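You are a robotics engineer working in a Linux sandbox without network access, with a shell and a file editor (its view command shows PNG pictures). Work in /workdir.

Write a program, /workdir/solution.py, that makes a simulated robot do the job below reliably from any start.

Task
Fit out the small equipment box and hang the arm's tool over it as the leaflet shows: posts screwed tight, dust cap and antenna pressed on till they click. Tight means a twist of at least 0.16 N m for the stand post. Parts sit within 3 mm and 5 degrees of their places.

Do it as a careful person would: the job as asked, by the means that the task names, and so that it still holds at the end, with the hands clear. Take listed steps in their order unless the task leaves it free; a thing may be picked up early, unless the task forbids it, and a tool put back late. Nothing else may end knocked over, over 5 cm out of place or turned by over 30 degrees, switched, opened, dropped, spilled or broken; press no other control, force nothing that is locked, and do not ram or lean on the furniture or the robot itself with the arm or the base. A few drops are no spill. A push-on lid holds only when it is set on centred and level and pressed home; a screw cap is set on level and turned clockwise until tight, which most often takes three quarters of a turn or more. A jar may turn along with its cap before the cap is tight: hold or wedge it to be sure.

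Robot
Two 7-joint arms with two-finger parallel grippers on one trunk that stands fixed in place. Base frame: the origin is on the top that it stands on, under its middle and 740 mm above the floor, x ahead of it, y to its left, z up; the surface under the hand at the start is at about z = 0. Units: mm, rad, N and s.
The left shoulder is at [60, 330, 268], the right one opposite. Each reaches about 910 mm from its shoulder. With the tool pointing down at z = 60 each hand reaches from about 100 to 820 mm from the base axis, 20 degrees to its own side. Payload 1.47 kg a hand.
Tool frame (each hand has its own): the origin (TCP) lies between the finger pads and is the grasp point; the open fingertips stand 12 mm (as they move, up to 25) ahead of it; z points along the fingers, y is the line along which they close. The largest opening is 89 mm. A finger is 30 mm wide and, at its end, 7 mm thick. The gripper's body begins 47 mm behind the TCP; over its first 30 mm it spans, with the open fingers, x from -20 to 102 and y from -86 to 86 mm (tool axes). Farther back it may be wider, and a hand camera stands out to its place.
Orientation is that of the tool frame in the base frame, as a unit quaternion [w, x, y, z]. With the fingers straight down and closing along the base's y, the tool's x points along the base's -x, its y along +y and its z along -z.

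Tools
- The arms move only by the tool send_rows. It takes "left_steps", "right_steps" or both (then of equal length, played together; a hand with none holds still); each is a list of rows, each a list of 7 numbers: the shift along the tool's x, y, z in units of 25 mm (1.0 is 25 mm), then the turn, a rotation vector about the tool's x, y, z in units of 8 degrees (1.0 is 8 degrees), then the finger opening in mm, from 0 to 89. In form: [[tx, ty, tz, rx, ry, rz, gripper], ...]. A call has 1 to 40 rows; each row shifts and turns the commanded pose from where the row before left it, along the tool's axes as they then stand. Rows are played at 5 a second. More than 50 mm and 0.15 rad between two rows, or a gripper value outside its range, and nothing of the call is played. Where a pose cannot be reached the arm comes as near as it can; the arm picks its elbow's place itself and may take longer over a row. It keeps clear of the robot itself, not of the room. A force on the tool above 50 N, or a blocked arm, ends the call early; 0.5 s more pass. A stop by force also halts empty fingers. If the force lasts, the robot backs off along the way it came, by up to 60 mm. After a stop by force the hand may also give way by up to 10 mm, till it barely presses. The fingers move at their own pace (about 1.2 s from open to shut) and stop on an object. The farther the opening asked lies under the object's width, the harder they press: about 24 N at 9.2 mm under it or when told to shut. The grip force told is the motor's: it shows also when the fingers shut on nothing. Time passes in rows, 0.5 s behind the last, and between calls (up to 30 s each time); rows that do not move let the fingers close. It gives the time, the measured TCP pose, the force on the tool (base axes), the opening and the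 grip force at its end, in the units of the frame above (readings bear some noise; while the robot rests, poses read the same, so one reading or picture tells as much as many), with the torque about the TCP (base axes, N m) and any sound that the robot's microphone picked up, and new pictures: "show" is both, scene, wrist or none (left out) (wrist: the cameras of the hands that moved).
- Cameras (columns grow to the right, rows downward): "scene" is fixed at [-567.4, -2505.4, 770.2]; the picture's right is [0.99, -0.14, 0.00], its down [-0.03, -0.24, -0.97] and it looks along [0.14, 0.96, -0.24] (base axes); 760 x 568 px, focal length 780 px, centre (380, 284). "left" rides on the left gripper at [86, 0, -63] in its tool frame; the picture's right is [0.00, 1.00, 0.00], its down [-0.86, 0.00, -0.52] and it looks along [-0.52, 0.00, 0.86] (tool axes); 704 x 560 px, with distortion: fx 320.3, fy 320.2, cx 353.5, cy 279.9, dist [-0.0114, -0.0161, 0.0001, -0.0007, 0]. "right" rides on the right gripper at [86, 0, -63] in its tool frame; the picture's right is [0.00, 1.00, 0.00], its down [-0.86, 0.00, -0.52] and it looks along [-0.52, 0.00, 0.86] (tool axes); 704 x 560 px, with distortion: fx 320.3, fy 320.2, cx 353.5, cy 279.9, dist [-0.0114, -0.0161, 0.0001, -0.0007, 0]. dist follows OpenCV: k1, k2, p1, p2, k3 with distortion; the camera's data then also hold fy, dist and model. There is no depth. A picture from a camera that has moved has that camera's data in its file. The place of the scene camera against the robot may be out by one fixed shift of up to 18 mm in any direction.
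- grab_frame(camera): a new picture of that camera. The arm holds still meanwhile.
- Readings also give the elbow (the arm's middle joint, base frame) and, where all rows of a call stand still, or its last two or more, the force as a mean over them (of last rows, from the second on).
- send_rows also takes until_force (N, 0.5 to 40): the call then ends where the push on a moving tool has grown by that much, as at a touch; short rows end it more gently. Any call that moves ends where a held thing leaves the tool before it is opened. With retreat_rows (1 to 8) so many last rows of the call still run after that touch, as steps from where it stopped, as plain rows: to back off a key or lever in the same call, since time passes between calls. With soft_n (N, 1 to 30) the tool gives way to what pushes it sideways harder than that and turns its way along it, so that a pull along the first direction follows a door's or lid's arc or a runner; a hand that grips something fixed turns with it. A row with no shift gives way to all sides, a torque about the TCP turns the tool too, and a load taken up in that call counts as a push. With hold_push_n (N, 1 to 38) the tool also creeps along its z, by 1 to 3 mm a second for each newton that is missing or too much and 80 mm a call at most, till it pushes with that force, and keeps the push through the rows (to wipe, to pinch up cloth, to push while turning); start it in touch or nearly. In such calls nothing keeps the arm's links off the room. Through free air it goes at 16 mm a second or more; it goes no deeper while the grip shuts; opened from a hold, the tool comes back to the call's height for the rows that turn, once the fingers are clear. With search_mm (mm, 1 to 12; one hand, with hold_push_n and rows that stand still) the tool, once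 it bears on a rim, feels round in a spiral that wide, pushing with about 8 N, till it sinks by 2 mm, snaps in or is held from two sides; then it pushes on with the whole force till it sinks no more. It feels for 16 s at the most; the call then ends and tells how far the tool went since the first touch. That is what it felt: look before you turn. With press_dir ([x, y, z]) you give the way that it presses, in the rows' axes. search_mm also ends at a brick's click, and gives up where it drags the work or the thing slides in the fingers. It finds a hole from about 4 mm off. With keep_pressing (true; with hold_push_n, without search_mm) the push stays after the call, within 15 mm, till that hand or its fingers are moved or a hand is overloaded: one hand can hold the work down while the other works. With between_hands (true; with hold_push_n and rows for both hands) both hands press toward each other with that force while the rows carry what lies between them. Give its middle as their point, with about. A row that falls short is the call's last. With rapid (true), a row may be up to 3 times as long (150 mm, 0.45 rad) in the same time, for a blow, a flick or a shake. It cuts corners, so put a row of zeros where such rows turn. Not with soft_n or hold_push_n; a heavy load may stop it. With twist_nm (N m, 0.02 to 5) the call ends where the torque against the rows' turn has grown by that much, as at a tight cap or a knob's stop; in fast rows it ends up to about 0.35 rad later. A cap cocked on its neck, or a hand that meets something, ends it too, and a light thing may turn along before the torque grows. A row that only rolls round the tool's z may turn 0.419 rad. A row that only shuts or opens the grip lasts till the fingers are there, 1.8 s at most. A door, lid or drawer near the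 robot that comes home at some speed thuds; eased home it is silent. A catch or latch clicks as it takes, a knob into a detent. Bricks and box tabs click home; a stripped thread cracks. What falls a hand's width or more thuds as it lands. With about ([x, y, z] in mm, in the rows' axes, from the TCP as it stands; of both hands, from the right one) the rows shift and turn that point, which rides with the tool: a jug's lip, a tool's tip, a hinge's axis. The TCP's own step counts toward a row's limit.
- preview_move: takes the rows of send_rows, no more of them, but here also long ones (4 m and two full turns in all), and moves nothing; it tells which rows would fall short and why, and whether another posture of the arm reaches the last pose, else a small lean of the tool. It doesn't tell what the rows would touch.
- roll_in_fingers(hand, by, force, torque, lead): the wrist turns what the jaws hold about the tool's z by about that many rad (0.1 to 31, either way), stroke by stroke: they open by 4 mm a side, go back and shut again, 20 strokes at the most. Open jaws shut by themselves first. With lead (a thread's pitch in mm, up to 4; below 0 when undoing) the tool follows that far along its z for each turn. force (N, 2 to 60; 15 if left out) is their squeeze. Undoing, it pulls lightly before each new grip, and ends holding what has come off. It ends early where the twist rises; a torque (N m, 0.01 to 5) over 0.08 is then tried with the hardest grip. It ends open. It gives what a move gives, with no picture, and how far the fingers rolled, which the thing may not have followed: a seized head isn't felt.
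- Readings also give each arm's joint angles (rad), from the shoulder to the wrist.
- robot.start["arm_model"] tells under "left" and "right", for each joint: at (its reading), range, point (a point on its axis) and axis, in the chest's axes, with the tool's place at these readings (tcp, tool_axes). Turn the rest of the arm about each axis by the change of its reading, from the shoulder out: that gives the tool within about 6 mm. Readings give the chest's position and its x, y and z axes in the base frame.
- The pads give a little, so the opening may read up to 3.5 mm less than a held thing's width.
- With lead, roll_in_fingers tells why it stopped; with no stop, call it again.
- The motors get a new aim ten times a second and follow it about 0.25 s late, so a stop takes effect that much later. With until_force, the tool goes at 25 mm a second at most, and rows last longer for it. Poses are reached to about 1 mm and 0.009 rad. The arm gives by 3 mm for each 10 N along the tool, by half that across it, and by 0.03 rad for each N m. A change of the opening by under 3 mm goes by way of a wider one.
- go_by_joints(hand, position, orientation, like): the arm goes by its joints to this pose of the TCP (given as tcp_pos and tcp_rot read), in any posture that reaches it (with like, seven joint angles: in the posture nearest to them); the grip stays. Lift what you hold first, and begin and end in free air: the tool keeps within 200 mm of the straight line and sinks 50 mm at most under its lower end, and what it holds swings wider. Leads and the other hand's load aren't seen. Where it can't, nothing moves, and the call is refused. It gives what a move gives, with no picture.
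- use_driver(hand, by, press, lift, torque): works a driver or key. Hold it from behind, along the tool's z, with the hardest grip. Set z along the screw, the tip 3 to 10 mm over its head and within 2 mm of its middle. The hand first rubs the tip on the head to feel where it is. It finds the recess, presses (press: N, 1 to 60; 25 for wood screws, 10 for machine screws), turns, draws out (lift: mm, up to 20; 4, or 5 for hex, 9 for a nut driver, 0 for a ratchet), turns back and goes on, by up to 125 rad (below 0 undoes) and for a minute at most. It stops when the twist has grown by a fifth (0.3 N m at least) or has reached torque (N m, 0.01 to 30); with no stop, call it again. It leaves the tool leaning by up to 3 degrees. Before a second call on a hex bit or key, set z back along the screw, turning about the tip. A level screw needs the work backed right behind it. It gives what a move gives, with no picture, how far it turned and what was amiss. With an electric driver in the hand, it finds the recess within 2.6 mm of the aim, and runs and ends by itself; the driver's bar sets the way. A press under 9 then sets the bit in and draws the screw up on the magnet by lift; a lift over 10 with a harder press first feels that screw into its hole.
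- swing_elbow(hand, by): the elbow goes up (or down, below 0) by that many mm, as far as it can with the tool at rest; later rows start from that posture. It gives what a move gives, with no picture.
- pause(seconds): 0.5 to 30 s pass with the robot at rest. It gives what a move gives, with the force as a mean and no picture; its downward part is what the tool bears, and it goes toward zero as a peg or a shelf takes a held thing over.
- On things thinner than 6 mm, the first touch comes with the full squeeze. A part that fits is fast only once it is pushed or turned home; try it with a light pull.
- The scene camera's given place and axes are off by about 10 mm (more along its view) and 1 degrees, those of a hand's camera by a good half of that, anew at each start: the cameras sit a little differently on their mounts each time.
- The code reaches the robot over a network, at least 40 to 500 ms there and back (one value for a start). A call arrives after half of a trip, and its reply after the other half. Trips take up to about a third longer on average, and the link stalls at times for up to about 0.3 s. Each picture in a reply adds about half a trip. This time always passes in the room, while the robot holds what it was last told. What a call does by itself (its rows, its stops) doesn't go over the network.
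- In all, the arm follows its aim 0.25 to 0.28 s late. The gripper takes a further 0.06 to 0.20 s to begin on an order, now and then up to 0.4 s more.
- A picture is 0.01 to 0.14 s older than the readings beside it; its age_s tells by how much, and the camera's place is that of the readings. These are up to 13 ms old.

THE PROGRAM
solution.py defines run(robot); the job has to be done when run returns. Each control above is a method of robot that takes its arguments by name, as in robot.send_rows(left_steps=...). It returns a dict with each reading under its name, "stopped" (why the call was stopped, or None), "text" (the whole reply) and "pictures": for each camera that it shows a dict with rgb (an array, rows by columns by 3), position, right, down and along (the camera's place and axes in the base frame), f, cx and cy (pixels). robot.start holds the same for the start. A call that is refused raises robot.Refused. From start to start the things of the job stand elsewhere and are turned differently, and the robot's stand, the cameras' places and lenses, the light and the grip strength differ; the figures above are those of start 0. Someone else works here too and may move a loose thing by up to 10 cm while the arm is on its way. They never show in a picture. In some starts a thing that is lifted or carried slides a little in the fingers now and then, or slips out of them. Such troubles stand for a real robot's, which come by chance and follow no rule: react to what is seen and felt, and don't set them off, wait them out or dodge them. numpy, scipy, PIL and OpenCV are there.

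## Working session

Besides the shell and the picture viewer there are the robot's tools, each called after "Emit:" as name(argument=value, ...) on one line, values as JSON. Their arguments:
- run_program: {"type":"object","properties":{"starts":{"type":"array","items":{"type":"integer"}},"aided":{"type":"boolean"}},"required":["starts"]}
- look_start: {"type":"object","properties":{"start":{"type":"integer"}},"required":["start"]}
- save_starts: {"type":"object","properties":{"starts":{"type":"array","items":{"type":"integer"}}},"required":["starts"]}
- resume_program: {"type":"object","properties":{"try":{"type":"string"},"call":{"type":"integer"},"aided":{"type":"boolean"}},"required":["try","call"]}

Start 0 reads:
clock: 0.0
left_tcp_pos: [389.3, 43.1, 322.2]
left_tcp_rot: [0.0, 0.0, 1.0, 0.0]
left_wrist_force: [-0.6, -0.5, 0.3]
left_moment: [0.02, -0.02, 0.0]
left_grip_width: 89.1
left_grip_force: 0.0
left_joint angles: [0.565, -0.147, 0.14, 1.929, 0.021, 1.358, -2.442]
left_elbow: [61.2, 317.1, 565.2]
right_tcp_pos: [398.7, -234.9, 310.6]
right_tcp_rot: [0.0, 0.0, 1.0, 0.0]
right_wrist_force: [-0.7, 0.4, 0.8]
right_moment: [0.03, 0.02, -0.01]
right_grip_width: 88.9
right_grip_force: 0.1
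right_joint angles: [1.328, -0.679, -0.775, 2.196, -0.457, 1.478, -2.419]
right_elbow: [57.3, -488.0, 520.3]
chest position: [0.1, 0.1, 268.1]
chest axes: [[1.0, 0.0, 0.0], [0.0, 1.0, 0.0], [0.0, 0.0, 1.0]]
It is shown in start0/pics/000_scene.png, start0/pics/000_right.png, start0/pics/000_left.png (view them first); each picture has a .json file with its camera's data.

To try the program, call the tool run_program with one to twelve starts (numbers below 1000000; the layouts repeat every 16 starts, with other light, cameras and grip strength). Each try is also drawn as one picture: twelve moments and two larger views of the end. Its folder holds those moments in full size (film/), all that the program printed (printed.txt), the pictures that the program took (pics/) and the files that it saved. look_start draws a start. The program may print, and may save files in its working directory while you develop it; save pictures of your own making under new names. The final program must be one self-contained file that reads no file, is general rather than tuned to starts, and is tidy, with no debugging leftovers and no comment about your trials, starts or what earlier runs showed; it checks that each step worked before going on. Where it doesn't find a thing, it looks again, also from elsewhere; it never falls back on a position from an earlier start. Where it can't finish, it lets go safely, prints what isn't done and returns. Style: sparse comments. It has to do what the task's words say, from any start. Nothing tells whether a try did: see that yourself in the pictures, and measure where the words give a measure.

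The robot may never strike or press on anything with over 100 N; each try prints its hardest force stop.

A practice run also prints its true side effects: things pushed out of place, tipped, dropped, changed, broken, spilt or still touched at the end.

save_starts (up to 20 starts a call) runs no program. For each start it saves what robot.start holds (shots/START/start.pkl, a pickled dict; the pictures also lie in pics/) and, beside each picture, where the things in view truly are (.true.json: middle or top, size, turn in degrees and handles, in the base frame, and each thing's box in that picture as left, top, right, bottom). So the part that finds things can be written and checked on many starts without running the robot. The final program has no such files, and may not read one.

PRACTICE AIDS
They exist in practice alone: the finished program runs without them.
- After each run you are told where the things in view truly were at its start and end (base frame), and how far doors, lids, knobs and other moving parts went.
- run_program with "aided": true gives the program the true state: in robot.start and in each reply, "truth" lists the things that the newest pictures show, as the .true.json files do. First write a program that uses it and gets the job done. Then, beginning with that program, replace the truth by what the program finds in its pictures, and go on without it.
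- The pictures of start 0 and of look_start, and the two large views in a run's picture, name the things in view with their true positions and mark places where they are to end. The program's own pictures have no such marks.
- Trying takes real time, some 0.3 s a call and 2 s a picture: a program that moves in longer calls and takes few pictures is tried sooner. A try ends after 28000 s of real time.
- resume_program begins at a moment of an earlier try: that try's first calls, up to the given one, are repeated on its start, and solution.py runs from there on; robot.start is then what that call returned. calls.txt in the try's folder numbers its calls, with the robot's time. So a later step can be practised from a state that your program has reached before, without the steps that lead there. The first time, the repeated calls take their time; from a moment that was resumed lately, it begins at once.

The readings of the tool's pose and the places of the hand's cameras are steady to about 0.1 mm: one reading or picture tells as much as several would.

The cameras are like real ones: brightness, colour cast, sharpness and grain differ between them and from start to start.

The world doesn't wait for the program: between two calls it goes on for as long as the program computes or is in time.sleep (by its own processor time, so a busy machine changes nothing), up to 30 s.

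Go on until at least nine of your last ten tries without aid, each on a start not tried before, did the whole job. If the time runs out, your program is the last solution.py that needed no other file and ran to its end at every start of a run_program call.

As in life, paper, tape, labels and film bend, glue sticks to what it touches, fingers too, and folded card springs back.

```bash
cd /workdir; ls -laR . | head -50; nproc; free -g; python3 -c "import cv2, numpy, scipy; print(cv2.__version__, numpy.__version__, scipy.__version__)"
```

```text
.:
total 16
drwxr-xr-x  4 agent agent 4096 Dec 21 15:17 .
drwxr-xr-x 22 root  root  4096 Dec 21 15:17 ..
drwxr-xr-x  2 agent agent 4096 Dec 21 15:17 pics
drwxr-xr-x  3 agent agent 4096 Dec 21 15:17 start0

./pics:
total 8
drwxr-xr-x 2 agent agent 4096 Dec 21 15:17 .
drwxr-xr-x 4 agent agent 4096 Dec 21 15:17 ..

./start0:
total 12
drwxr-xr-x 3 agent agent 4096 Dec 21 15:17 .
drwxr-xr-x 4 agent agent 4096 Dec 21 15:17 ..
drwxr-xr-x 2 agent agent 4096 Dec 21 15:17 pics

./start0/pics:
total 1644
drwxr-xr-x 2 agent agent   4096 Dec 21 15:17 .
drwxr-xr-x 3 agent agent   4096 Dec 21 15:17 ..
-rw-r--r-- 1 agent agent    268 Jan  1  1970 000_left.json
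-rw-r--r-- 1 agent agent 487348 Jan  1  1970 000_left.png
-rw-r--r-- 1 agent agent    274 Jan  1  1970 000_right.json
-rw-r--r-- 1 agent agent 493772 Jan  1  1970 000_right.png
-rw-r--r-- 1 agent agent    197 Jan  1  1970 000_scene.json
-rw-r--r-- 1 agent agent 678201 Jan  1  1970 000_scene.png
2
               total        used        free      shared  buff/cache   available
Mem:               3           0           3           0           0           3
Swap:              0           0           0
4.12.0 2.3.5 1.16.1
```

View /workdir/start0/pics/000_scene.png

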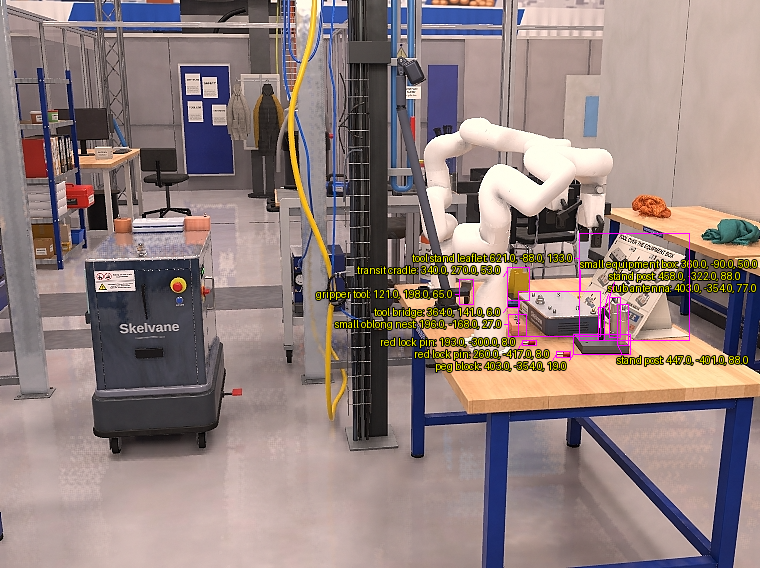

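View /workdir/start0/pics/000_right.png

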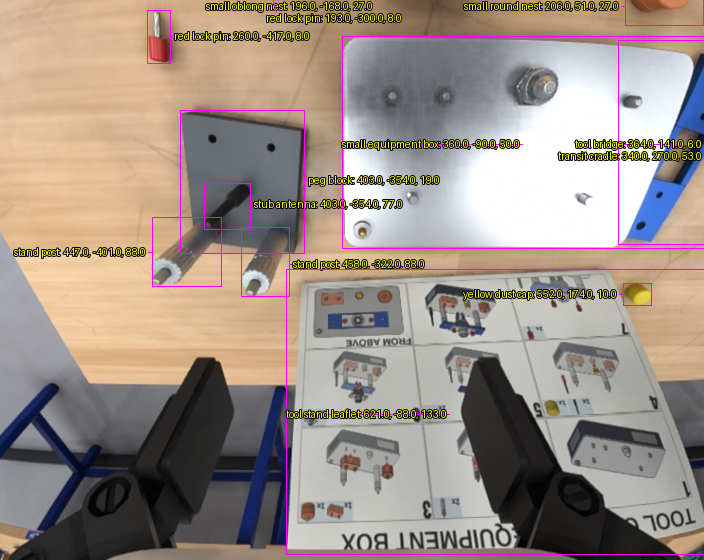

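View /workdir/start0/pics/000_left.png

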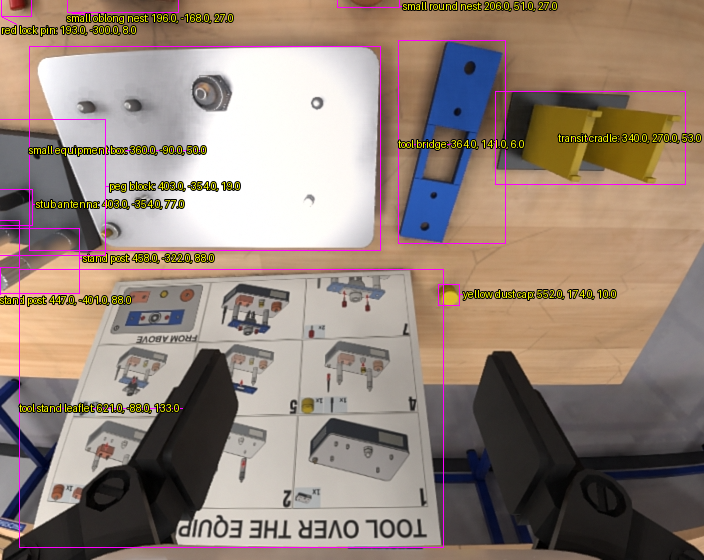

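Emit:
save_starts(starts=[0,1,2,3,4,5,6,7,8,9,10,11,12,13,14,15])

```text
shots/0: start.pkl, pics/000_scene.true.json, pics/000_right.true.json, pics/000_left.true.json
shots/1: start.pkl, pics/000_scene.true.json, pics/000_right.true.json, pics/000_left.true.json
shots/2: start.pkl, pics/000_scene.true.json, pics/000_right.true.json, pics/000_left.true.json
shots/3: start.pkl, pics/000_scene.true.json, pics/000_right.true.json, pics/000_left.true.json
shots/4: start.pkl, pics/000_scene.true.json, pics/000_right.true.json, pics/000_left.true.json
shots/5: start.pkl, pics/000_scene.true.json, pics/000_right.true.json, pics/000_left.true.json
shots/6: start.pkl, pics/000_scene.true.json, pics/000_right.true.json, pics/000_left.true.json
shots/7: start.pkl, pics/000_scene.true.json, pics/000_right.true.json, pics/000_left.true.json
shots/8: start.pkl, pics/000_scene.true.json, pics/000_right.true.json, pics/000_left.true.json
shots/9: start.pkl, pics/000_scene.true.json, pics/000_right.true.json, pics/000_left.true.json
shots/10: start.pkl, pics/000_scene.true.json, pics/000_right.true.json, pics/000_left.true.json
shots/11: start.pkl, pics/000_scene.true.json, pics/000_right.true.json, pics/000_left.true.json
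shots/12: start.pkl, pics/000_scene.true.json, pics/000_right.true.json, pics/000_left.true.json
shots/13: start.pkl, pics/000_scene.true.json, pics/000_right.true.json, pics/000_left.true.json
shots/14: start.pkl, pics/000_scene.true.json, pics/000_right.true.json, pics/000_left.true.json
shots/15: start.pkl, pics/000_scene.true.json, pics/000_right.true.json, pics/000_left.true.json
```

```bash
cd /workdir; cat start0/pics/*.json; ls -R shots | head -40
```

```text
{"position": [302.5, 42.9, 385.7], "right": [0.0002, 1.0, 0.0001], "down": [0.8557, -0.0002, 0.5175], "along": [0.5175, 0.0, -0.8557], "f": 320.3, "cx": 353.5, "cy": 279.9, "fy": 320.2, "dist": [-0.0114, -0.0161, 0.0001, -0.0007, 0], "model": "radial", "age_s": 0.032}{"position": [312.6, -234.9, 374.7], "right": [0.0012, 1.0, 0.0002], "down": [0.8557, -0.0011, 0.5175], "along": [0.5175, -0.0005, -0.8557], "f": 320.3, "cx": 353.5, "cy": 279.9, "fy": 320.2, "dist": [-0.0114, -0.0161, 0.0001, -0.0007, 0], "model": "radial", "age_s": 0.026}{"position": [-567.4, -2505.4, 770.2], "right": [0.9903, -0.1391, 0.0], "down": [-0.0335, -0.2387, -0.9705], "along": [0.135, 0.9611, -0.2411], "f": 780.3, "cx": 380.0, "cy": 284.0, "age_s": 0.045}shots:
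0
1
10
11
12
13
14
15
2
3
4
5
6
7
8
9

shots/0:
pics
start.pkl

shots/0/pics:
000_left.json
000_left.png
000_left.true.json
000_right.json
000_right.png
000_right.true.json
000_scene.json
000_scene.png
000_scene.true.json

shots/1:
pics
start.pkl

shots/1/pics:
000_left.json
000_left.png
```

```bash
cd /workdir; for f in shots/0/pics/*.true.json; do echo $f; cat $f; echo; done; python3 -c "
import pickle,pprint
d=pickle.load(open('shots/0/start.pkl','rb'))
for k,v in d.items():
    if k=='pictures':
        for c,p in v.items(): print(c,{a:(b if a!='rgb' else b.shape) for a,b in p.items()})
    else: print(k,':',v)
"
```

```text
shots/0/pics/000_left.true.json
{"time_s": 0.0, "things": [{"name": "small round nest", "centre": [206.0, 51.0, 27.0], "size": [50.0, 50.0, 54.0], "yaw": -157.0, "tilt": 0, "foot_top_z": [0.0, 54.0], "box": [337, -43, 399, 7]}, {"name": "small oblong nest", "centre": [196.0, -168.0, 27.0], "size": [77.0, 45.0, 54.0], "yaw": -98.0, "tilt": 0, "foot_top_z": [0.0, 54.0], "box": [67, -38, 178, 12]}, {"name": "red lock pin", "centre": [260.0, -417.0, 8.0], "size": [16.0, 16.0, 41.0], "yaw": 78.0, "tilt": 90, "foot_top_z": [0.0, 16.0]}, {"name": "red lock pin", "centre": [193.0, -300.0, 8.0], "size": [16.0, 16.0, 41.0], "yaw": 92.0, "tilt": 90, "foot_top_z": [0.0, 16.0], "box": [1, -15, 31, 16]}, {"name": "tool bridge", "centre": [364.0, 141.0, 6.0], "size": [206.0, 56.0, 12.0], "yaw": -9.0, "tilt": 0, "foot_top_z": [0.0, 12.0], "box": [398, 40, 505, 243]}, {"name": "gripper tool", "centre": [121.0, 198.0, 65.0], "size": [112.0, 44.0, 130.0], "yaw": 66.0, "tilt": 0, "foot_top_z": [0.0, 130.0]}, {"name": "yellow dust cap", "centre": [552.0, 174.0, 10.0], "size": [25.0, 25.0, 20.0], "yaw": 166.0, "tilt": 0, "foot_top_z": [0.0, 21.0], "box": [438, 284,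 459, 305]}, {"name": "stub antenna", "centre": [403.0, -354.0, 77.0], "size": [16.0, 16.0, 102.0], "yaw": -98.0, "tilt": 0, "foot_top_z": [26.0, 128.0], "box": [-37, 189, 32, 225]}, {"name": "stand post", "centre": [458.0, -322.0, 88.0], "size": [27.0, 27.0, 123.0], "yaw": -98.0, "tilt": 0, "foot_top_z": [26.0, 149.0], "box": [-24, 228, 79, 293]}, {"name": "stand post", "centre": [447.0, -401.0, 88.0], "size": [27.0, 27.0, 123.0], "yaw": -98.0, "tilt": 0, "foot_top_z": [26.0, 149.0], "box": [-38, 220, 19, 267]}, {"name": "small equipment box", "centre": [360.0, -90.0, 50.0], "size": [303.0, 183.0, 100.0], "yaw": -90.0, "tilt": 0, "foot_top_z": [0.0, 100.0], "box": [29, 46, 380, 250]}, {"name": "peg block", "centre": [403.0, -354.0, 19.0], "size": [120.0, 140.0, 37.0], "yaw": -98.0, "tilt": 0, "foot_top_z": [0.0, 37.0], "box": [-38, 119, 105, 255]}, {"name": "tool stand leaflet", "centre": [621.0, -88.0, 133.0], "size": [420.0, 193.0, 265.0], "yaw": -87.0, "tilt": 0, "foot_top_z": [0.0, 265.0], "box": [19, 269, 443, 547]}, {"name": "transit cradle", "centre": [340.0, 270.0, 53.0], "size": [128.0, 80.0, 106.0], "yaw": -90.0, "tilt": 0, "foot_top_z": [0.0, 106.0], "box": [495, 91, 685, 184]}]}
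shots/0/pics/000_right.true.json
{"time_s": 0.0, "things": [{"name": "small round nest", "centre": [206.0, 51.0, 27.0], "size": [50.0, 50.0, 54.0], "yaw": -157.0, "tilt": 0, "foot_top_z": [0.0, 54.0], "box": [625, -26, 703, 25]}, {"name": "small oblong nest", "centre": [196.0, -168.0, 27.0], "size": [77.0, 45.0, 54.0], "yaw": -98.0, "tilt": 0, "foot_top_z": [0.0, 54.0], "box": [379, -43, 479, -11]}, {"name": "red lock pin", "centre": [260.0, -417.0, 8.0], "size": [16.0, 16.0, 41.0], "yaw": 78.0, "tilt": 90, "foot_top_z": [0.0, 16.0], "box": [147, 10, 170, 63]}, {"name": "red lock pin", "centre": [193.0, -300.0, 8.0], "size": [16.0, 16.0, 41.0], "yaw": 92.0, "tilt": 90, "foot_top_z": [0.0, 16.0], "box": [266, -43, 286, -27]}, {"name": "tool bridge", "centre": [364.0, 141.0, 6.0], "size": [206.0, 56.0, 12.0], "yaw": -9.0, "tilt": 0, "foot_top_z": [0.0, 12.0], "box": [618, 40, 742, 244]}, {"name": "gripper tool", "centre": [121.0, 198.0, 65.0], "size": [112.0, 44.0, 130.0], "yaw": 66.0, "tilt": 0, "foot_top_z": [0.0, 130.0]}, {"name": "yellow dust cap", "centre": [552.0, 174.0, 10.0], "size": [25.0, 25.0, 20.0], "yaw": 166.0, "tilt": 0, "foot_top_z": [0.0, 21.0], "box": [623, 283, 651, 305]}, {"name": "stub antenna", "centre": [403.0, -354.0, 77.0], "size": [16.0, 16.0, 102.0], "yaw": -98.0, "tilt": 0, "foot_top_z": [26.0, 128.0], "box": [204, 183, 250, 229]}, {"name": "stand post", "centre": [458.0, -322.0, 88.0], "size": [27.0, 27.0, 123.0], "yaw": -98.0, "tilt": 0, "foot_top_z": [26.0, 149.0], "box": [241, 227, 289, 296]}, {"name": "stand post", "centre": [447.0, -401.0, 88.0], "size": [27.0, 27.0, 123.0], "yaw": -98.0, "tilt": 0, "foot_top_z": [26.0, 149.0], "box": [152, 217, 221, 286]}, {"name": "small equipment box", "centre": [360.0, -90.0, 50.0], "size": [303.0, 183.0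, 100.0], "yaw": -90.0, "tilt": 0, "foot_top_z": [0.0, 100.0], "box": [342, 36, 705, 248]}, {"name": "peg block", "centre": [403.0, -354.0, 19.0], "size": [120.0, 140.0, 37.0], "yaw": -98.0, "tilt": 0, "foot_top_z": [0.0, 37.0], "box": [180, 110, 304, 253]}, {"name": "tool stand leaflet", "centre": [621.0, -88.0, 133.0], "size": [420.0, 193.0, 265.0], "yaw": -87.0, "tilt": 0, "foot_top_z": [0.0, 265.0], "box": [286, 269, 728, 554]}, {"name": "transit cradle", "centre": [340.0, 270.0, 53.0], "size": [128.0, 80.0, 106.0], "yaw": -90.0, "tilt": 0, "foot_top_z": [0.0, 106.0], "box": [710, 120, 739, 174]}]}
shots/0/pics/000_scene.true.json
{"time_s": 0.0, "things": [{"name": "small round nest", "centre": [206.0, 51.0, 27.0], "size": [50.0, 50.0, 54.0], "yaw": -157.0, "tilt": 0, "foot_top_z": [0.0, 54.0]}, {"name": "small oblong nest", "centre": [196.0, -168.0, 27.0], "size": [77.0, 45.0, 54.0], "yaw": -98.0, "tilt": 0, "foot_top_z": [0.0, 54.0], "box": [508, 314, 526, 336]}, {"name": "red lock pin", "centre": [260.0, -417.0, 8.0], "size": [16.0, 16.0, 41.0], "yaw": 78.0, "tilt": 90, "foot_top_z": [0.0, 16.0], "box": [556, 351, 570, 357]}, {"name": "red lock pin", "centre": [193.0, -300.0, 8.0], "size": [16.0, 16.0, 41.0], "yaw": 92.0, "tilt": 90, "foot_top_z": [0.0, 16.0], "box": [522, 340, 536, 345]}, {"name": "tool bridge", "centre": [364.0, 141.0, 6.0], "size": [206.0, 56.0, 12.0], "yaw": -9.0, "tilt": 0, "foot_top_z": [0.0, 12.0], "box": [507, 300, 519, 307]}, {"name": "gripper tool", "centre": [121.0, 198.0, 65.0], "size": [112.0, 44.0, 130.0], "yaw": 66.0, "tilt": 0, "foot_top_z": [0.0, 130.0], "box": [459, 279, 473, 304]}, {"name": "yellow dust cap", "centre": [552.0, 174.0, 10.0], "size": [25.0, 25.0, 20.0], "yaw": 166.0, "tilt": 0, "foot_top_z": [0.0, 21.0]}, {"name":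 "stub antenna", "centre": [403.0, -354.0, 77.0], "size": [16.0, 16.0, 102.0], "yaw": -98.0, "tilt": 0, "foot_top_z": [26.0, 128.0], "box": [598, 307, 604, 340]}, {"name": "stand post", "centre": [458.0, -322.0, 88.0], "size": [27.0, 27.0, 123.0], "yaw": -98.0, "tilt": 0, "foot_top_z": [26.0, 149.0], "box": [609, 297, 620, 337]}, {"name": "stand post", "centre": [447.0, -401.0, 88.0], "size": [27.0, 27.0, 123.0], "yaw": -98.0, "tilt": 0, "foot_top_z": [26.0, 149.0], "box": [617, 304, 628, 345]}, {"name": "small equipment box", "centre": [360.0, -90.0, 50.0], "size": [303.0, 183.0, 100.0], "yaw": -90.0, "tilt": 0, "foot_top_z": [0.0, 100.0], "box": [518, 291, 600, 336]}, {"name": "peg block", "centre": [403.0, -354.0, 19.0], "size": [120.0, 140.0, 37.0], "yaw": -98.0, "tilt": 0, "foot_top_z": [0.0, 37.0], "box": [573, 334, 630, 354]}, {"name": "tool stand leaflet", "centre": [621.0, -88.0, 133.0], "size": [420.0, 193.0, 265.0], "yaw": -87.0, "tilt": 0, "foot_top_z": [0.0, 265.0], "box": [579, 233, 689, 340]}, {"name": "transit cradle", "centre": [340.0, 270.0, 53.0], "size": [128.0, 80.0, 106.0], "yaw": -90.0, "tilt": 0, "foot_top_z": [0.0, 106.0], "box": [507, 267, 529, 300]}]}
stopped : None
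text : clock: 0.0
left_tcp_pos: [389.3, 43.1, 322.2]
left_tcp_rot: [0.0, 0.0, 1.0, 0.0]
left_wrist_force: [-0.6, -0.5, 0.3]
left_moment: [0.02, -0.02, 0.0]
left_grip_width: 89.1
left_grip_force: 0.0
left_joint angles: [0.565, -0.147, 0.14, 1.929, 0.021, 1.358, -2.442]
left_elbow: [61.2, 317.1, 565.2]
right_tcp_pos: [398.7, -234.9, 310.6]
right_tcp_rot: [0.0, 0.0, 1.0, 0.0]
right_wrist_force: [-0.7, 0.4, 0.8]
right_moment: [0.03, 0.02, -0.01]
right_grip_width: 88.9
right_grip_force: 0.1
right_joint angles: [1.328, -0.679, -0.775, 2.196, -0.457, 1.478, -2.419]
right_elbow: [57.3, -488.0, 520.3]
chest position: [0.1, 0.1, 268.1]
chest axes: [[1.0, 0.0, 0.0], [0.0, 1.0, 0.0], [0.0, 0.0, 1.0]]
clock : 0.0
left_tcp_pos : [389.3, 43.1, 322.2]
left_tcp_rot : [0.0, 0.0, 1.0, 0.0]
left_wrist_force : [-0.6, -0.5, 0.3]
left_moment : [0.02, -0.02, 0.0]
left_grip_width : 89.1
left_grip_force : 0.0
left_joint angles : [0.565, -0.147, 0.14, 1.929, 0.021, 1.358, -2.442]
left_elbow : [61.2, 317.1, 565.2]
right_tcp_pos : [398.7, -234.9, 310.6]
right_tcp_rot : [0.0, 0.0, 1.0, 0.0]
right_wrist_force : [-0.7, 0.4, 0.8]
right_moment : [0.03, 0.02, -0.01]
right_grip_width : 88.9
right_grip_force : 0.1
right_joint angles : [1.328, -0.679, -0.775, 2.196, -0.457, 1.478, -2.419]
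right_elbow : [57.3, -488.0, 520.3]
chest position : [0.1, 0.1, 268.1]
chest axes : [[1.0, 0.0, 0.0], [0.0, 1.0, 0.0], [0.0, 0.0, 1.0]]
scene {'position': array([ -567.4, -2505.4,   770.2]), 'right': array([ 0.9903, -0.1391,  0.    ]), 'down': array([-0.0335, -0.2387, -0.9705]), 'along': array([ 0.135 ,  0.9611, -0.2411]), 'f': 780.3, 'cx': 380.0, 'cy': 284.0, 'age_s': 0.045, 'rgb': (568, 760, 3)}
right {'position': array([ 312.6, -234.9,  374.7]), 'right': array([1.2e-03, 1.0e+00, 2.0e-04]), 'down': array([ 0.8557, -0.0011,  0.5175]), 'along': array([ 5.175e-01, -5.000e-04, -8.557e-01]), 'f': 320.3, 'cx': 353.5, 'cy': 279.9, 'fy': 320.2, 'dist': array([-0.0114, -0.0161,  0.0001, -0.0007,  0.    ]), 'model': 'radial', 'age_s': 0.026, 'rgb': (560, 704, 3)}
left {'position': array([302.5,  42.9, 385.7]), 'right': array([2.e-04, 1.e+00, 1.e-04]), 'down': array([ 8.557e-01, -2.000e-04,  5.175e-01]), 'along': array([ 0.5175,  0.    , -0.8557]), 'f': 320.3, 'cx': 353.5, 'cy': 279.9, 'fy': 320.2, 'dist': array([-0.0114, -0.0161,  0.0001, -0.0007,  0.    ]), 'model': 'radial', 'age_s': 0.032, 'rgb': (560, 704, 3)}
arm_model : {'left': {'at': [0.56584, -0.14713, 0.1391, 1.92911, 0.02077, 1.35769, -2.44224], 'range': [[-3.05433, 3.05433], [-2.02458, 2.05949], [-3.05433, 3.05433], [-0.05236, 3.15905], [-3.05433, 3.05433], [-1.65806, 3.10669], [-3.05433, 3.05433]], 'point': [[60.0, 330.0, 0.0], [60.0, 330.0, 0.0], [23.7, 353.0, 289.9], [63.2, 319.3, 297.5], [331.0, 92.1, 301.0], [331.0, 92.1, 301.0], [389.2, 43.2, 204.0]], 'axis': [[0.0, 0.0, -1.0], [0.5361, 0.8441, 0.0], [0.1238, -0.0786, -0.9892], [0.6467, 0.7625, 0.0203], [-0.7482, 0.629, 0.2109], [0.6435, 0.7654, 0.0001], [-0.0005, 0.0003, 1.0]], 'slides': [False, False, False, False, False, False, False], 'tcp': [389.3, 43.1, 54.2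], 'tool_axes': [[-1.0, -0.0003, -0.0005], [-0.0003, 1.0, -0.0003], [0.0005, -0.0003, -1.0]]}, 'right': {'at': [1.3282, -0.67911, -0.77405, 2.19597, -0.45728, 1.47917, -2.41833], 'range': [[-3.05433, 3.05433], [-2.02458, 2.05949], [-3.05433, 3.05433], [-0.05236, 3.15905], [-3.05433, 3.05433], [-1.65806, 3.10669], [-3.05433, 3.05433]], 'point': [[60.0, -330.0, 0.0], [60.0, -330.0, 0.0], [15.8, -508.6, 228.0], [58.4, -489.1, 251.6], [341.6, -284.9, 289.6], [341.6, -284.9, 289.6], [398.7, -234.7, 192.7]], 'axis': [[0.0, 0.0, 1.0], [-0.9707, 0.2402, 0.0], [-0.1509, -0.6097, 0.7781], [-0.5635, 0.6998, 0.4391], [0.7469, 0.6586, -0.0912], [-0.6614, 0.75, -0.0007], [0.0007, -0.0003, -1.0]], 'slides': [False, False, False, False, False, False, False], 'tcp': [398.8, -234.8, 42.9], 'tool_axes': [[-1.0, 0.0004, -0.0007], [0.0004, 1.0, -0.0003], [0.0007, -0.0003, -1.0]]}}
```

```bash
cd /workdir; python3 -c "
import json
for s in range(16):
    d=json.load(open(f'shots/{s}/pics/000_left.true.json'))
    print('---',s)
    for t in d['things']: print('  ',t['name'].ljust(22),t['centre'],t['size'],t['yaw'],t['tilt'],t['foot_top_z'])
"
python3 -c "
from PIL import Image
for k in range(4):
    W=Image.new('RGB',(704*2,560*2*2//1))
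    for i in range(4):
        s=k*4+i
        W.paste(Image.open(f'shots/{s}/pics/000_right.png'),(0,560*i))
        W.paste(Image.open(f'shots/{s}/pics/000_left.png'),(704,560*i))
    W.save(f'pics/ov{k}.png')
"
```

```text
--- 0
   small round nest       [206.0, 51.0, 27.0] [50.0, 50.0, 54.0] -157.0 0 [0.0, 54.0]
   small oblong nest      [196.0, -168.0, 27.0] [77.0, 45.0, 54.0] -98.0 0 [0.0, 54.0]
   red lock pin           [260.0, -417.0, 8.0] [16.0, 16.0, 41.0] 78.0 90 [0.0, 16.0]
   red lock pin           [193.0, -300.0, 8.0] [16.0, 16.0, 41.0] 92.0 90 [0.0, 16.0]
   tool bridge            [364.0, 141.0, 6.0] [206.0, 56.0, 12.0] -9.0 0 [0.0, 12.0]
   gripper tool           [121.0, 198.0, 65.0] [112.0, 44.0, 130.0] 66.0 0 [0.0, 130.0]
   yellow dust cap        [552.0, 174.0, 10.0] [25.0, 25.0, 20.0] 166.0 0 [0.0, 21.0]
   stub antenna           [403.0, -354.0, 77.0] [16.0, 16.0, 102.0] -98.0 0 [26.0, 128.0]
   stand post             [458.0, -322.0, 88.0] [27.0, 27.0, 123.0] -98.0 0 [26.0, 149.0]
   stand post             [447.0, -401.0, 88.0] [27.0, 27.0, 123.0] -98.0 0 [26.0, 149.0]
   small equipment box    [360.0, -90.0, 50.0] [303.0, 183.0, 100.0] -90.0 0 [0.0, 100.0]
   peg block              [403.0, -354.0, 19.0] [120.0, 140.0, 37.0] -98.0 0 [0.0, 37.0]
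   tool stand leaflet     [621.0, -88.0, 133.0] [420.0, 193.0, 265.0] -87.0 0 [0.0, 265.0]
   transit cradle         [340.0, 270.0, 53.0] [128.0, 80.0, 106.0] -90.0 0 [0.0, 106.0]
--- 1
   small round nest       [148.0, -176.0, 27.0] [50.0, 50.0, 54.0] 56.0 0 [0.0, 54.0]
   small oblong nest      [363.0, -519.0, 27.0] [77.0, 45.0, 54.0] 55.0 0 [0.0, 54.0]
   red lock pin           [195.0, -249.0, 8.0] [16.0, 16.0, 41.0] 88.0 90 [0.0, 16.0]
   red lock pin           [494.0, -355.0, 8.0] [16.0, 16.0, 41.0] 18.0 90 [0.0, 16.0]
   tool bridge            [345.0, 152.0, 6.0] [206.0, 56.0, 12.0] -2.0 0 [0.0, 12.0]
   gripper tool           [73.0, 141.0, 65.0] [112.0, 44.0, 130.0] -110.0 0 [0.0, 130.0]
   yellow dust cap        [203.0, 232.0, 10.0] [25.0, 25.0, 20.0] -68.0 0 [0.0, 21.0]
   stub antenna           [290.0, -369.0, 77.0] [16.0, 16.0, 102.0] -101.0 0 [26.0, 128.0]
   stand post             [347.0, -339.0, 88.0] [27.0, 27.0, 123.0] -101.0 0 [26.0, 149.0]
   stand post             [332.0, -418.0, 88.0] [27.0, 27.0, 123.0] -101.0 0 [26.0, 149.0]
   peg block              [290.0, -369.0, 19.0] [120.0, 140.0, 37.0] -101.0 0 [0.0, 37.0]
   small equipment box    [360.0, -90.0, 50.0] [303.0, 183.0, 100.0] -90.0 0 [0.0, 100.0]
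   tool stand leaflet     [609.0, -52.0, 133.0] [420.0, 193.0, 265.0] -97.0 0 [0.0, 265.0]
   transit cradle         [340.0, 270.0, 53.0] [128.0, 80.0, 106.0] -90.0 0 [0.0, 106.0]
--- 2
   small round nest       [506.0, 354.0, 27.0] [50.0, 50.0, 54.0] -13.0 0 [0.0, 54.0]
   small oblong nest      [209.0, 37.0, 27.0] [77.0, 45.0, 54.0] -53.0 0 [0.0, 54.0]
   red lock pin           [270.0, -239.0, 8.0] [16.0, 16.0, 41.0] -159.0 90 [0.0, 16.0]
   red lock pin           [385.0, -338.0, 8.0] [16.0, 16.0, 41.0] -32.0 90 [0.0, 16.0]
   tool bridge            [404.0, 268.0, 6.0] [206.0, 56.0, 12.0] -4.0 0 [0.0, 12.0]
   gripper tool           [95.0, 214.0, 65.0] [112.0, 44.0, 130.0] -41.0 0 [0.0, 130.0]
   yellow dust cap        [131.0, 100.0, 10.0] [25.0, 25.0, 20.0] 44.0 0 [0.0, 21.0]
   stub antenna           [431.0, -210.0, 77.0] [16.0, 16.0, 102.0] -89.0 0 [26.0, 128.0]
   stand post             [480.0, -169.0, 88.0] [27.0, 27.0, 123.0] -89.0 0 [26.0, 149.0]
   stand post             [481.0, -249.0, 88.0] [27.0, 27.0, 123.0] -89.0 0 [26.0, 149.0]
   peg block              [431.0, -210.0, 19.0] [120.0, 140.0, 37.0] -89.0 0 [0.0, 37.0]
   small equipment box    [360.0, 60.0, 50.0] [303.0, 183.0, 100.0] -90.0 0 [0.0, 100.0]
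   tool stand leaflet     [638.0, 44.0, 133.0] [420.0, 193.0, 265.0] -90.0 0 [0.0, 265.0]
   transit cradle         [340.0, 420.0, 53.0] [128.0, 80.0, 106.0] -90.0 0 [0.0, 106.0]
--- 3
   small round nest       [511.0, 203.0, 27.0] [50.0, 50.0, 54.0] 33.0 0 [0.0, 54.0]
   small oblong nest      [206.0, -189.0, 27.0] [77.0, 45.0, 54.0] 145.0 0 [0.0, 54.0]
   red lock pin           [472.0, -307.0, 8.0] [16.0, 16.0, 41.0] -134.0 90 [0.0, 16.0]
   red lock pin           [539.0, -367.0, 8.0] [16.0, 16.0, 41.0] -138.0 90 [0.0, 16.0]
   tool bridge            [332.0, 134.0, 6.0] [206.0, 56.0, 12.0] -11.0 0 [0.0, 12.0]
   gripper tool           [143.0, 188.0, 65.0] [112.0, 44.0, 130.0] -103.0 0 [0.0, 130.0]
   stub antenna           [301.0, -390.0, 77.0] [16.0, 16.0, 102.0] -85.0 0 [26.0, 128.0]
   stand post             [347.0, -345.0, 88.0] [27.0, 27.0, 123.0] -85.0 0 [26.0, 149.0]
   stand post             [355.0, -425.0, 88.0] [27.0, 27.0, 123.0] -85.0 0 [26.0, 149.0]
   small equipment box    [360.0, -90.0, 50.0] [303.0, 183.0, 100.0] -90.0 0 [0.0, 100.0]
   peg block              [301.0, -390.0, 19.0] [120.0, 140.0, 37.0] -85.0 0 [0.0, 37.0]
   transit cradle         [340.0, 270.0, 53.0] [128.0, 80.0, 106.0] -90.0 0 [0.0, 106.0]
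   tool stand leaflet     [618.0, -85.0, 133.0] [420.0, 193.0, 265.0] -87.0 0 [0.0, 265.0]
--- 4
   small round nest       [210.0, 74.0, 27.0] [50.0, 50.0, 54.0] 19.0 0 [0.0, 54.0]
   small oblong nest      [168.0, -191.0, 27.0] [77.0, 45.0, 54.0] 93.0 0 [0.0, 54.0]
   red lock pin           [220.0, -121.0, 8.0] [16.0, 16.0, 41.0] -107.0 90 [0.0, 16.0]
   tool bridge            [399.0, 345.0, 6.0] [206.0, 56.0, 12.0] 1.0 0 [0.0, 12.0]
   gripper tool           [89.0, 465.0, 65.0] [112.0, 44.0, 130.0] 6.0 0 [0.0, 130.0]
   yellow dust cap        [169.0, 167.0, 10.0] [25.0, 25.0, 20.0] 120.0 0 [0.0, 21.0]
   stub antenna           [377.0, -214.0, 77.0] [16.0, 16.0, 102.0] -113.0 0 [26.0, 128.0]
   stand post             [438.0, -196.0, 88.0] [27.0, 27.0, 123.0] -113.0 0 [26.0, 149.0]
   stand post             [408.0, -270.0, 88.0] [27.0, 27.0, 123.0] -113.0 0 [26.0, 149.0]
   small equipment box    [360.0, 110.0, 50.0] [303.0, 183.0, 100.0] -90.0 0 [0.0, 100.0]
   transit cradle         [340.0, 470.0, 53.0] [128.0, 80.0, 106.0] -90.0 0 [0.0, 106.0]
   peg block              [377.0, -214.0, 19.0] [120.0, 140.0, 37.0] -113.0 0 [0.0, 37.0]
   tool stand leaflet     [629.0, 92.0, 133.0] [420.0, 193.0, 265.0] -91.0 0 [0.0, 265.0]
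--- 5
   small round nest       [161.0, 97.0, 27.0] [50.0, 50.0, 54.0] 148.0 0 [0.0, 54.0]
   small oblong nest      [156.0, -51.0, 27.0] [77.0, 45.0, 54.0] 33.0 0 [0.0, 54.0]
   red lock pin           [216.0, -171.0, 8.0] [16.0, 16.0, 41.0] -177.0 90 [0.0, 16.0]
   red lock pin           [122.0, -164.0, 8.0] [16.0, 16.0, 41.0] 25.0 90 [0.0, 16.0]
   tool bridge            [312.0, 313.0, 6.0] [206.0, 56.0, 12.0] -1.0 0 [0.0, 12.0]
   gripper tool           [197.0, 481.0, 65.0] [112.0, 44.0, 130.0] 132.0 0 [0.0, 130.0]
   yellow dust cap        [211.0, 190.0, 10.0] [25.0, 25.0, 20.0] -92.0 0 [0.0, 21.0]
   stub antenna           [340.0, -185.0, 77.0] [16.0, 16.0, 102.0] -60.0 0 [26.0, 128.0]
   stand post             [364.0, -125.0, 88.0] [27.0, 27.0, 123.0] -60.0 0 [26.0, 149.0]
   stand post             [404.0, -195.0, 88.0] [27.0, 27.0, 123.0] -60.0 0 [26.0, 149.0]
   small equipment box    [360.0, 110.0, 50.0] [303.0, 183.0, 100.0] -90.0 0 [0.0, 100.0]
   tool stand leaflet     [613.0, 61.0, 133.0] [420.0, 193.0, 265.0] -90.0 0 [0.0, 265.0]
   transit cradle         [340.0, 470.0, 53.0] [128.0, 80.0, 106.0] -90.0 0 [0.0, 106.0]
   peg block              [340.0, -185.0, 19.0] [120.0, 140.0, 37.0] -60.0 0 [0.0, 37.0]
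--- 6
   small round nest       [7.0, 226.0, 27.0] [50.0, 50.0, 54.0] 57.0 0 [0.0, 54.0]
   small oblong nest      [30.0, -150.0, 27.0] [77.0, 45.0, 54.0] 104.0 0 [0.0, 54.0]
   red lock pin           [274.0, -321.0, 8.0] [16.0, 16.0, 41.0] 49.0 90 [-2.0, 17.0]
   tool bridge            [312.0, 223.0, 6.0] [206.0, 56.0, 12.0] -2.0 0 [0.0, 12.0]
   gripper tool           [331.0, 363.0, 39.0] [112.0, 44.0, 130.0] -38.0 66 [-38.0, 117.0]
   yellow dust cap        [68.0, 153.0, 10.0] [25.0, 25.0, 20.0] -160.0 0 [0.0, 21.0]
   stub antenna           [312.0, -258.0, 77.0] [16.0, 16.0, 102.0] -110.0 0 [26.0, 128.0]
   stand post             [373.0, -237.0, 88.0] [27.0, 27.0, 123.0] -110.0 0 [26.0, 149.0]
   stand post             [346.0, -312.0, 88.0] [27.0, 27.0, 123.0] -110.0 0 [26.0, 149.0]
   tool stand leaflet     [530.0, 2.0, 133.0] [420.0, 193.0, 265.0] -90.0 0 [0.0, 265.0]
   transit cradle         [219.0, 372.0, 53.0] [128.0, 80.0, 106.0] -125.0 0 [0.0, 106.0]
   small equipment box    [260.0, 10.0, 50.0] [303.0, 183.0, 100.0] -90.0 0 [0.0, 100.0]
   peg block              [312.0, -258.0, 19.0] [120.0, 140.0, 37.0] -110.0 0 [0.0, 37.0]
--- 7
   small round nest       [202.0, 131.0, 27.0] [50.0, 50.0, 54.0] -56.0 0 [0.0, 54.0]
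   small oblong nest      [204.0, -211.0, 27.0] [77.0, 45.0, 54.0] 41.0 0 [0.0, 54.0]
   red lock pin           [412.0, -369.0, 8.0] [16.0, 16.0, 41.0] -138.0 90 [0.0, 16.0]
   red lock pin           [161.0, -25.0, 8.0] [16.0, 16.0, 41.0] -14.0 90 [0.0, 16.0]
   tool bridge            [391.0, 253.0, 6.0] [206.0, 56.0, 12.0] 1.0 0 [0.0, 12.0]
   gripper tool           [204.0, 426.0, 65.0] [112.0, 44.0, 130.0] -106.0 0 [0.0, 130.0]
   yellow dust cap        [102.0, 229.0, 10.0] [25.0, 25.0, 20.0] 122.0 0 [0.0, 21.0]
   stub antenna           [392.0, -246.0, 77.0] [16.0, 16.0, 102.0] -96.0 0 [26.0, 128.0]
   stand post             [446.0, -212.0, 88.0] [27.0, 27.0, 123.0] -96.0 0 [26.0, 149.0]
   stand post             [437.0, -291.0, 88.0] [27.0, 27.0, 123.0] -96.0 0 [26.0, 149.0]
   small equipment box    [360.0, 10.0, 50.0] [303.0, 183.0, 100.0] -90.0 0 [0.0, 100.0]
   tool stand leaflet     [604.0, -43.0, 133.0] [420.0, 193.0, 265.0] -84.0 0 [0.0, 265.0]
   peg block              [392.0, -246.0, 19.0] [120.0, 140.0, 37.0] -96.0 0 [0.0, 37.0]
   transit cradle         [340.0, 370.0, 53.0] [128.0, 80.0, 106.0] -90.0 0 [0.0, 106.0]
--- 8
   small round nest       [173.0, -138.0, 27.0] [50.0, 50.0, 54.0] 132.0 0 [0.0, 54.0]
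   small oblong nest      [190.0, -371.0, 27.0] [77.0, 45.0, 54.0] 60.0 0 [0.0, 54.0]
   red lock pin           [35.0, -111.0, 8.0] [16.0, 16.0, 41.0] -66.0 90 [0.0, 16.0]
   red lock pin           [491.0, -209.0, 8.0] [16.0, 16.0, 41.0] 121.0 90 [0.0, 16.0]
   tool bridge            [348.0, 251.0, 6.0] [206.0, 56.0, 12.0] -2.0 0 [0.0, 12.0]
   gripper tool           [217.0, 420.0, 65.0] [112.0, 44.0, 130.0] -101.0 0 [0.0, 130.0]
   yellow dust cap        [132.0, 100.0, 10.0] [25.0, 25.0, 20.0] -84.0 0 [0.0, 21.0]
   stub antenna           [361.0, -235.0, 77.0] [16.0, 16.0, 102.0] -80.0 0 [26.0, 128.0]
   stand post             [404.0, -187.0, 88.0] [27.0, 27.0, 123.0] -80.0 0 [26.0, 149.0]
   stand post             [417.0, -266.0, 88.0] [27.0, 27.0, 123.0] -80.0 0 [26.0, 149.0]
   tool stand leaflet     [613.0, 105.0, 133.0] [420.0, 193.0, 265.0] -95.0 0 [0.0, 265.0]
   small equipment box    [360.0, 10.0, 50.0] [303.0, 183.0, 100.0] -90.0 0 [0.0, 100.0]
   peg block              [361.0, -235.0, 19.0] [120.0, 140.0, 37.0] -80.0 0 [0.0, 37.0]
   transit cradle         [340.0, 370.0, 53.0] [128.0, 80.0, 106.0] -90.0 0 [0.0, 106.0]
--- 9
   small round nest       [183.0, -73.0, 27.0] [50.0, 50.0, 54.0] 9.0 0 [0.0, 54.0]
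   small oblong nest      [522.0, -452.0, 27.0] [77.0, 45.0, 54.0] 30.0 0 [0.0, 54.0]
   red lock pin           [209.0, -559.0, 8.0] [16.0, 16.0, 41.0] 134.0 90 [0.0, 16.0]
   red lock pin           [184.0, -230.0, 8.0] [16.0, 16.0, 41.0] 70.0 90 [0.0, 16.0]
   tool bridge            [400.0, 40.0, 6.0] [206.0, 56.0, 12.0] -6.0 0 [0.0, 12.0]
   gripper tool           [115.0, 98.0, 65.0] [112.0, 44.0, 130.0] 110.0 0 [0.0, 130.0]
   yellow dust cap        [200.0, 161.0, 10.0] [25.0, 25.0, 20.0] 44.0 0 [0.0, 21.0]
   stub antenna           [361.0, -489.0, 77.0] [16.0, 16.0, 102.0] -65.0 0 [26.0, 128.0]
   stand post             [389.0, -432.0, 88.0] [27.0, 27.0, 123.0] -65.0 0 [26.0, 149.0]
   stand post             [423.0, -504.0, 88.0] [27.0, 27.0, 123.0] -65.0 0 [26.0, 149.0]
   peg block              [361.0, -489.0, 19.0] [120.0, 140.0, 37.0] -65.0 0 [0.0, 37.0]
   tool stand leaflet     [631.0, -181.0, 133.0] [420.0, 193.0, 265.0] -89.0 0 [0.0, 265.0]
   small equipment box    [360.0, -190.0, 50.0] [303.0, 183.0, 100.0] -90.0 0 [0.0, 100.0]
   transit cradle         [340.0, 170.0, 53.0] [128.0, 80.0, 106.0] -90.0 0 [0.0, 106.0]
--- 10
   small round nest       [151.0, 29.0, 27.0] [50.0, 50.0, 54.0] 139.0 0 [0.0, 54.0]
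   small oblong nest      [188.0, -257.0, 27.0] [77.0, 45.0, 54.0] 32.0 0 [0.0, 54.0]
   red lock pin           [444.0, -365.0, 8.0] [16.0, 16.0, 41.0] -171.0 90 [0.0, 16.0]
   red lock pin           [496.0, -42.0, 8.0] [16.0, 16.0, 41.0] -39.0 90 [0.0, 16.0]
   tool bridge            [376.0, 210.0, 6.0] [206.0, 56.0, 12.0] 1.0 0 [0.0, 12.0]
   gripper tool           [208.0, 259.0, 65.0] [112.0, 44.0, 130.0] 74.0 0 [0.0, 130.0]
   yellow dust cap        [499.0, 408.0, 10.0] [25.0, 25.0, 20.0] 110.0 0 [0.0, 21.0]
   stub antenna           [376.0, -241.0, 77.0] [16.0, 16.0, 102.0] -83.0 0 [26.0, 128.0]
   stand post             [421.0, -196.0, 88.0] [27.0, 27.0, 123.0] -83.0 0 [26.0, 149.0]
   stand post             [431.0, -275.0, 88.0] [27.0, 27.0, 123.0] -83.0 0 [26.0, 149.0]
   peg block              [376.0, -241.0, 19.0] [120.0, 140.0, 37.0] -83.0 0 [0.0, 37.0]
   small equipment box    [360.0, 10.0, 50.0] [303.0, 183.0, 100.0] -90.0 0 [0.0, 100.0]
   transit cradle         [340.0, 370.0, 53.0] [128.0, 80.0, 106.0] -90.0 0 [0.0, 106.0]
   tool stand leaflet     [634.0, 10.0, 133.0] [420.0, 193.0, 265.0] -90.0 0 [0.0, 265.0]
--- 11
   small round nest       [126.0, 18.0, 27.0] [50.0, 50.0, 54.0] -109.0 0 [0.0, 54.0]
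   small oblong nest      [44.0, -197.0, 27.0] [77.0, 45.0, 54.0] -107.0 0 [0.0, 54.0]
   red lock pin           [139.0, -68.0, 8.0] [16.0, 16.0, 41.0] 78.0 90 [0.0, 16.0]
   red lock pin           [135.0, -116.0, 8.0] [16.0, 16.0, 41.0] -69.0 90 [0.0, 16.0]
   tool bridge            [397.0, 273.0, 6.0] [206.0, 56.0, 12.0] 90.0 0 [0.0, 12.0]
   gripper tool           [185.0, 329.0, 65.0] [112.0, 44.0, 130.0] -90.0 0 [0.0, 130.0]
   yellow dust cap        [124.0, 151.0, 10.0] [25.0, 25.0, 20.0] -134.0 0 [0.0, 21.0]
   stub antenna           [298.0, -287.0, 77.0] [16.0, 16.0, 102.0] -87.0 0 [26.0, 128.0]
   stand post             [346.0, -244.0, 88.0] [27.0, 27.0, 123.0] -87.0 0 [26.0, 149.0]
   stand post             [350.0, -324.0, 88.0] [27.0, 27.0, 123.0] -87.0 0 [26.0, 149.0]
   tool stand leaflet     [547.0, -97.0, 133.0] [420.0, 193.0, 265.0] -94.0 0 [0.0, 265.0]
   small equipment box    [310.0, -40.0, 50.0] [303.0, 183.0, 100.0] -90.0 0 [0.0, 100.0]
   transit cradle         [290.0, 320.0, 53.0] [128.0, 80.0, 106.0] -90.0 0 [0.0, 106.0]
   peg block              [298.0, -287.0, 19.0] [120.0, 140.0, 37.0] -87.0 0 [0.0, 37.0]
--- 12
   small round nest       [44.0, 130.0, 27.0] [50.0, 50.0, 54.0] 108.0 0 [0.0, 54.0]
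   small oblong nest      [215.0, -45.0, 27.0] [77.0, 45.0, 54.0] -79.0 0 [0.0, 54.0]
   red lock pin           [224.0, -157.0, 8.0] [16.0, 16.0, 41.0] 34.0 90 [0.0, 16.0]
   tool bridge            [389.0, 241.0, 6.0] [206.0, 56.0, 12.0] -8.0 0 [0.0, 12.0]
   gripper tool           [170.0, 89.0, 65.0] [112.0, 44.0, 130.0] -102.0 0 [0.0, 130.0]
   yellow dust cap        [543.0, 339.0, 10.0] [25.0, 25.0, 20.0] -150.0 0 [0.0, 21.0]
   stub antenna           [293.0, -279.0, 77.0] [16.0, 16.0, 102.0] -116.0 0 [26.0, 128.0]
   stand post             [356.0, -265.0, 88.0] [27.0, 27.0, 123.0] -116.0 0 [26.0, 149.0]
   stand post             [321.0, -337.0, 88.0] [27.0, 27.0, 123.0] -116.0 0 [26.0, 149.0]
   transit cradle         [340.0, 370.0, 53.0] [128.0, 80.0, 106.0] -90.0 0 [0.0, 106.0]
   small equipment box    [360.0, 10.0, 50.0] [303.0, 183.0, 100.0] -90.0 0 [0.0, 100.0]
   tool stand leaflet     [603.0, -74.0, 133.0] [420.0, 193.0, 265.0] -92.0 0 [0.0, 265.0]
   peg block              [293.0, -279.0, 19.0] [120.0, 140.0, 37.0] -116.0 0 [0.0, 37.0]
--- 13
   small round nest       [554.0, 251.0, 27.0] [50.0, 50.0, 54.0] -52.0 0 [0.0, 54.0]
   small oblong nest      [74.0, 80.0, 27.0] [77.0, 45.0, 54.0] 97.0 0 [0.0, 54.0]
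   red lock pin           [292.0, 211.0, 8.0] [16.0, 16.0, 41.0] -90.0 90 [0.0, 16.0]
   red lock pin           [372.0, -139.0, 8.0] [16.0, 16.0, 41.0] 37.0 90 [0.0, 16.0]
   tool bridge            [266.0, 310.0, 6.0] [206.0, 56.0, 12.0] -144.0 0 [0.0, 12.0]
   gripper tool           [477.0, 445.0, 65.0] [112.0, 44.0, 130.0] -134.0 0 [0.0, 130.0]
   yellow dust cap        [532.0, 338.0, 10.0] [25.0, 25.0, 20.0] -169.0 0 [0.0, 21.0]
   stub antenna           [177.0, -50.0, 77.0] [16.0, 16.0, 102.0] -146.0 0 [26.0, 128.0]
   stand post             [238.0, -69.0, 88.0] [27.0, 27.0, 123.0] -146.0 0 [26.0, 149.0]
   stand post             [172.0, -114.0, 88.0] [27.0, 27.0, 123.0] -146.0 0 [26.0, 149.0]
   tool stand leaflet     [608.0, -1.0, 133.0] [420.0, 193.0, 265.0] -138.0 0 [0.0, 265.0]
   small equipment box    [403.0, 106.0, 50.0] [303.0, 183.0, 100.0] -135.0 0 [0.0, 100.0]
   transit cradle         [643.0, 375.0, 53.0] [128.0, 80.0, 106.0] -135.0 0 [0.0, 106.0]
--- 14
   small round nest       [99.0, 213.0, 27.0] [50.0, 50.0, 54.0] -161.0 0 [0.0, 54.0]
   small oblong nest      [153.0, -48.0, 27.0] [77.0, 45.0, 54.0] -97.0 0 [0.0, 54.0]
   red lock pin           [444.0, -343.0, 8.0] [16.0, 16.0, 41.0] 173.0 90 [0.0, 16.0]
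   red lock pin           [242.0, -150.0, 8.0] [16.0, 16.0, 41.0] -174.0 90 [0.0, 16.0]
   tool bridge            [359.0, 242.0, 6.0] [206.0, 56.0, 12.0] 3.0 0 [0.0, 12.0]
   gripper tool           [177.0, 89.0, 65.0] [112.0, 44.0, 130.0] 64.0 0 [0.0, 130.0]
   yellow dust cap        [237.0, 389.0, 10.0] [25.0, 25.0, 20.0] 84.0 0 [0.0, 21.0]
   stub antenna           [368.0, -243.0, 77.0] [16.0, 16.0, 102.0] -98.0 0 [26.0, 128.0]
   stand post             [424.0, -210.0, 88.0] [27.0, 27.0, 123.0] -98.0 0 [26.0, 149.0]
   stand post             [412.0, -289.0, 88.0] [27.0, 27.0, 123.0] -98.0 0 [26.0, 149.0]
   transit cradle         [340.0, 370.0, 53.0] [128.0, 80.0, 106.0] -90.0 0 [0.0, 106.0]
   small equipment box    [360.0, 10.0, 50.0] [303.0, 183.0, 100.0] -90.0 0 [0.0, 100.0]
   tool stand leaflet     [584.0, 84.0, 133.0] [420.0, 193.0, 265.0] -92.0 0 [0.0, 265.0]
   peg block              [368.0, -243.0, 19.0] [120.0, 140.0, 37.0] -98.0 0 [0.0, 37.0]
--- 15
   small round nest       [439.0, 417.0, 27.0] [50.0, 50.0, 54.0] 5.0 0 [0.0, 54.0]
   small oblong nest      [211.0, 43.0, 27.0] [77.0, 45.0, 54.0] -123.0 0 [0.0, 54.0]
   red lock pin           [502.0, 101.0, 8.0] [16.0, 16.0, 41.0] 1.0 90 [0.0, 16.0]
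   red lock pin           [227.0, -74.0, 8.0] [16.0, 16.0, 41.0] -122.0 90 [0.0, 16.0]
   tool bridge            [329.0, 283.0, 6.0] [206.0, 56.0, 12.0] -8.0 0 [0.0, 12.0]
   gripper tool           [252.0, 467.0, 65.0] [112.0, 44.0, 130.0] -87.0 0 [0.0, 130.0]
   yellow dust cap        [130.0, 90.0, 10.0] [25.0, 25.0, 20.0] 137.0 0 [0.0, 21.0]
   stub antenna           [249.0, -214.0, 77.0] [16.0, 16.0, 102.0] -66.0 0 [26.0, 128.0]
   stand post             [278.0, -157.0, 88.0] [27.0, 27.0, 123.0] -66.0 0 [26.0, 149.0]
   stand post             [311.0, -230.0, 88.0] [27.0, 27.0, 123.0] -66.0 0 [26.0, 149.0]
   transit cradle         [340.0, 420.0, 53.0] [128.0, 80.0, 106.0] -90.0 0 [0.0, 106.0]
   small equipment box    [360.0, 60.0, 50.0] [303.0, 183.0, 100.0] -90.0 0 [0.0, 100.0]
   peg block              [249.0, -214.0, 19.0] [120.0, 140.0, 37.0] -66.0 0 [0.0, 37.0]
   tool stand leaflet     [634.0, 60.0, 133.0] [420.0, 193.0, 265.0] -90.0 0 [0.0, 265.0]
```

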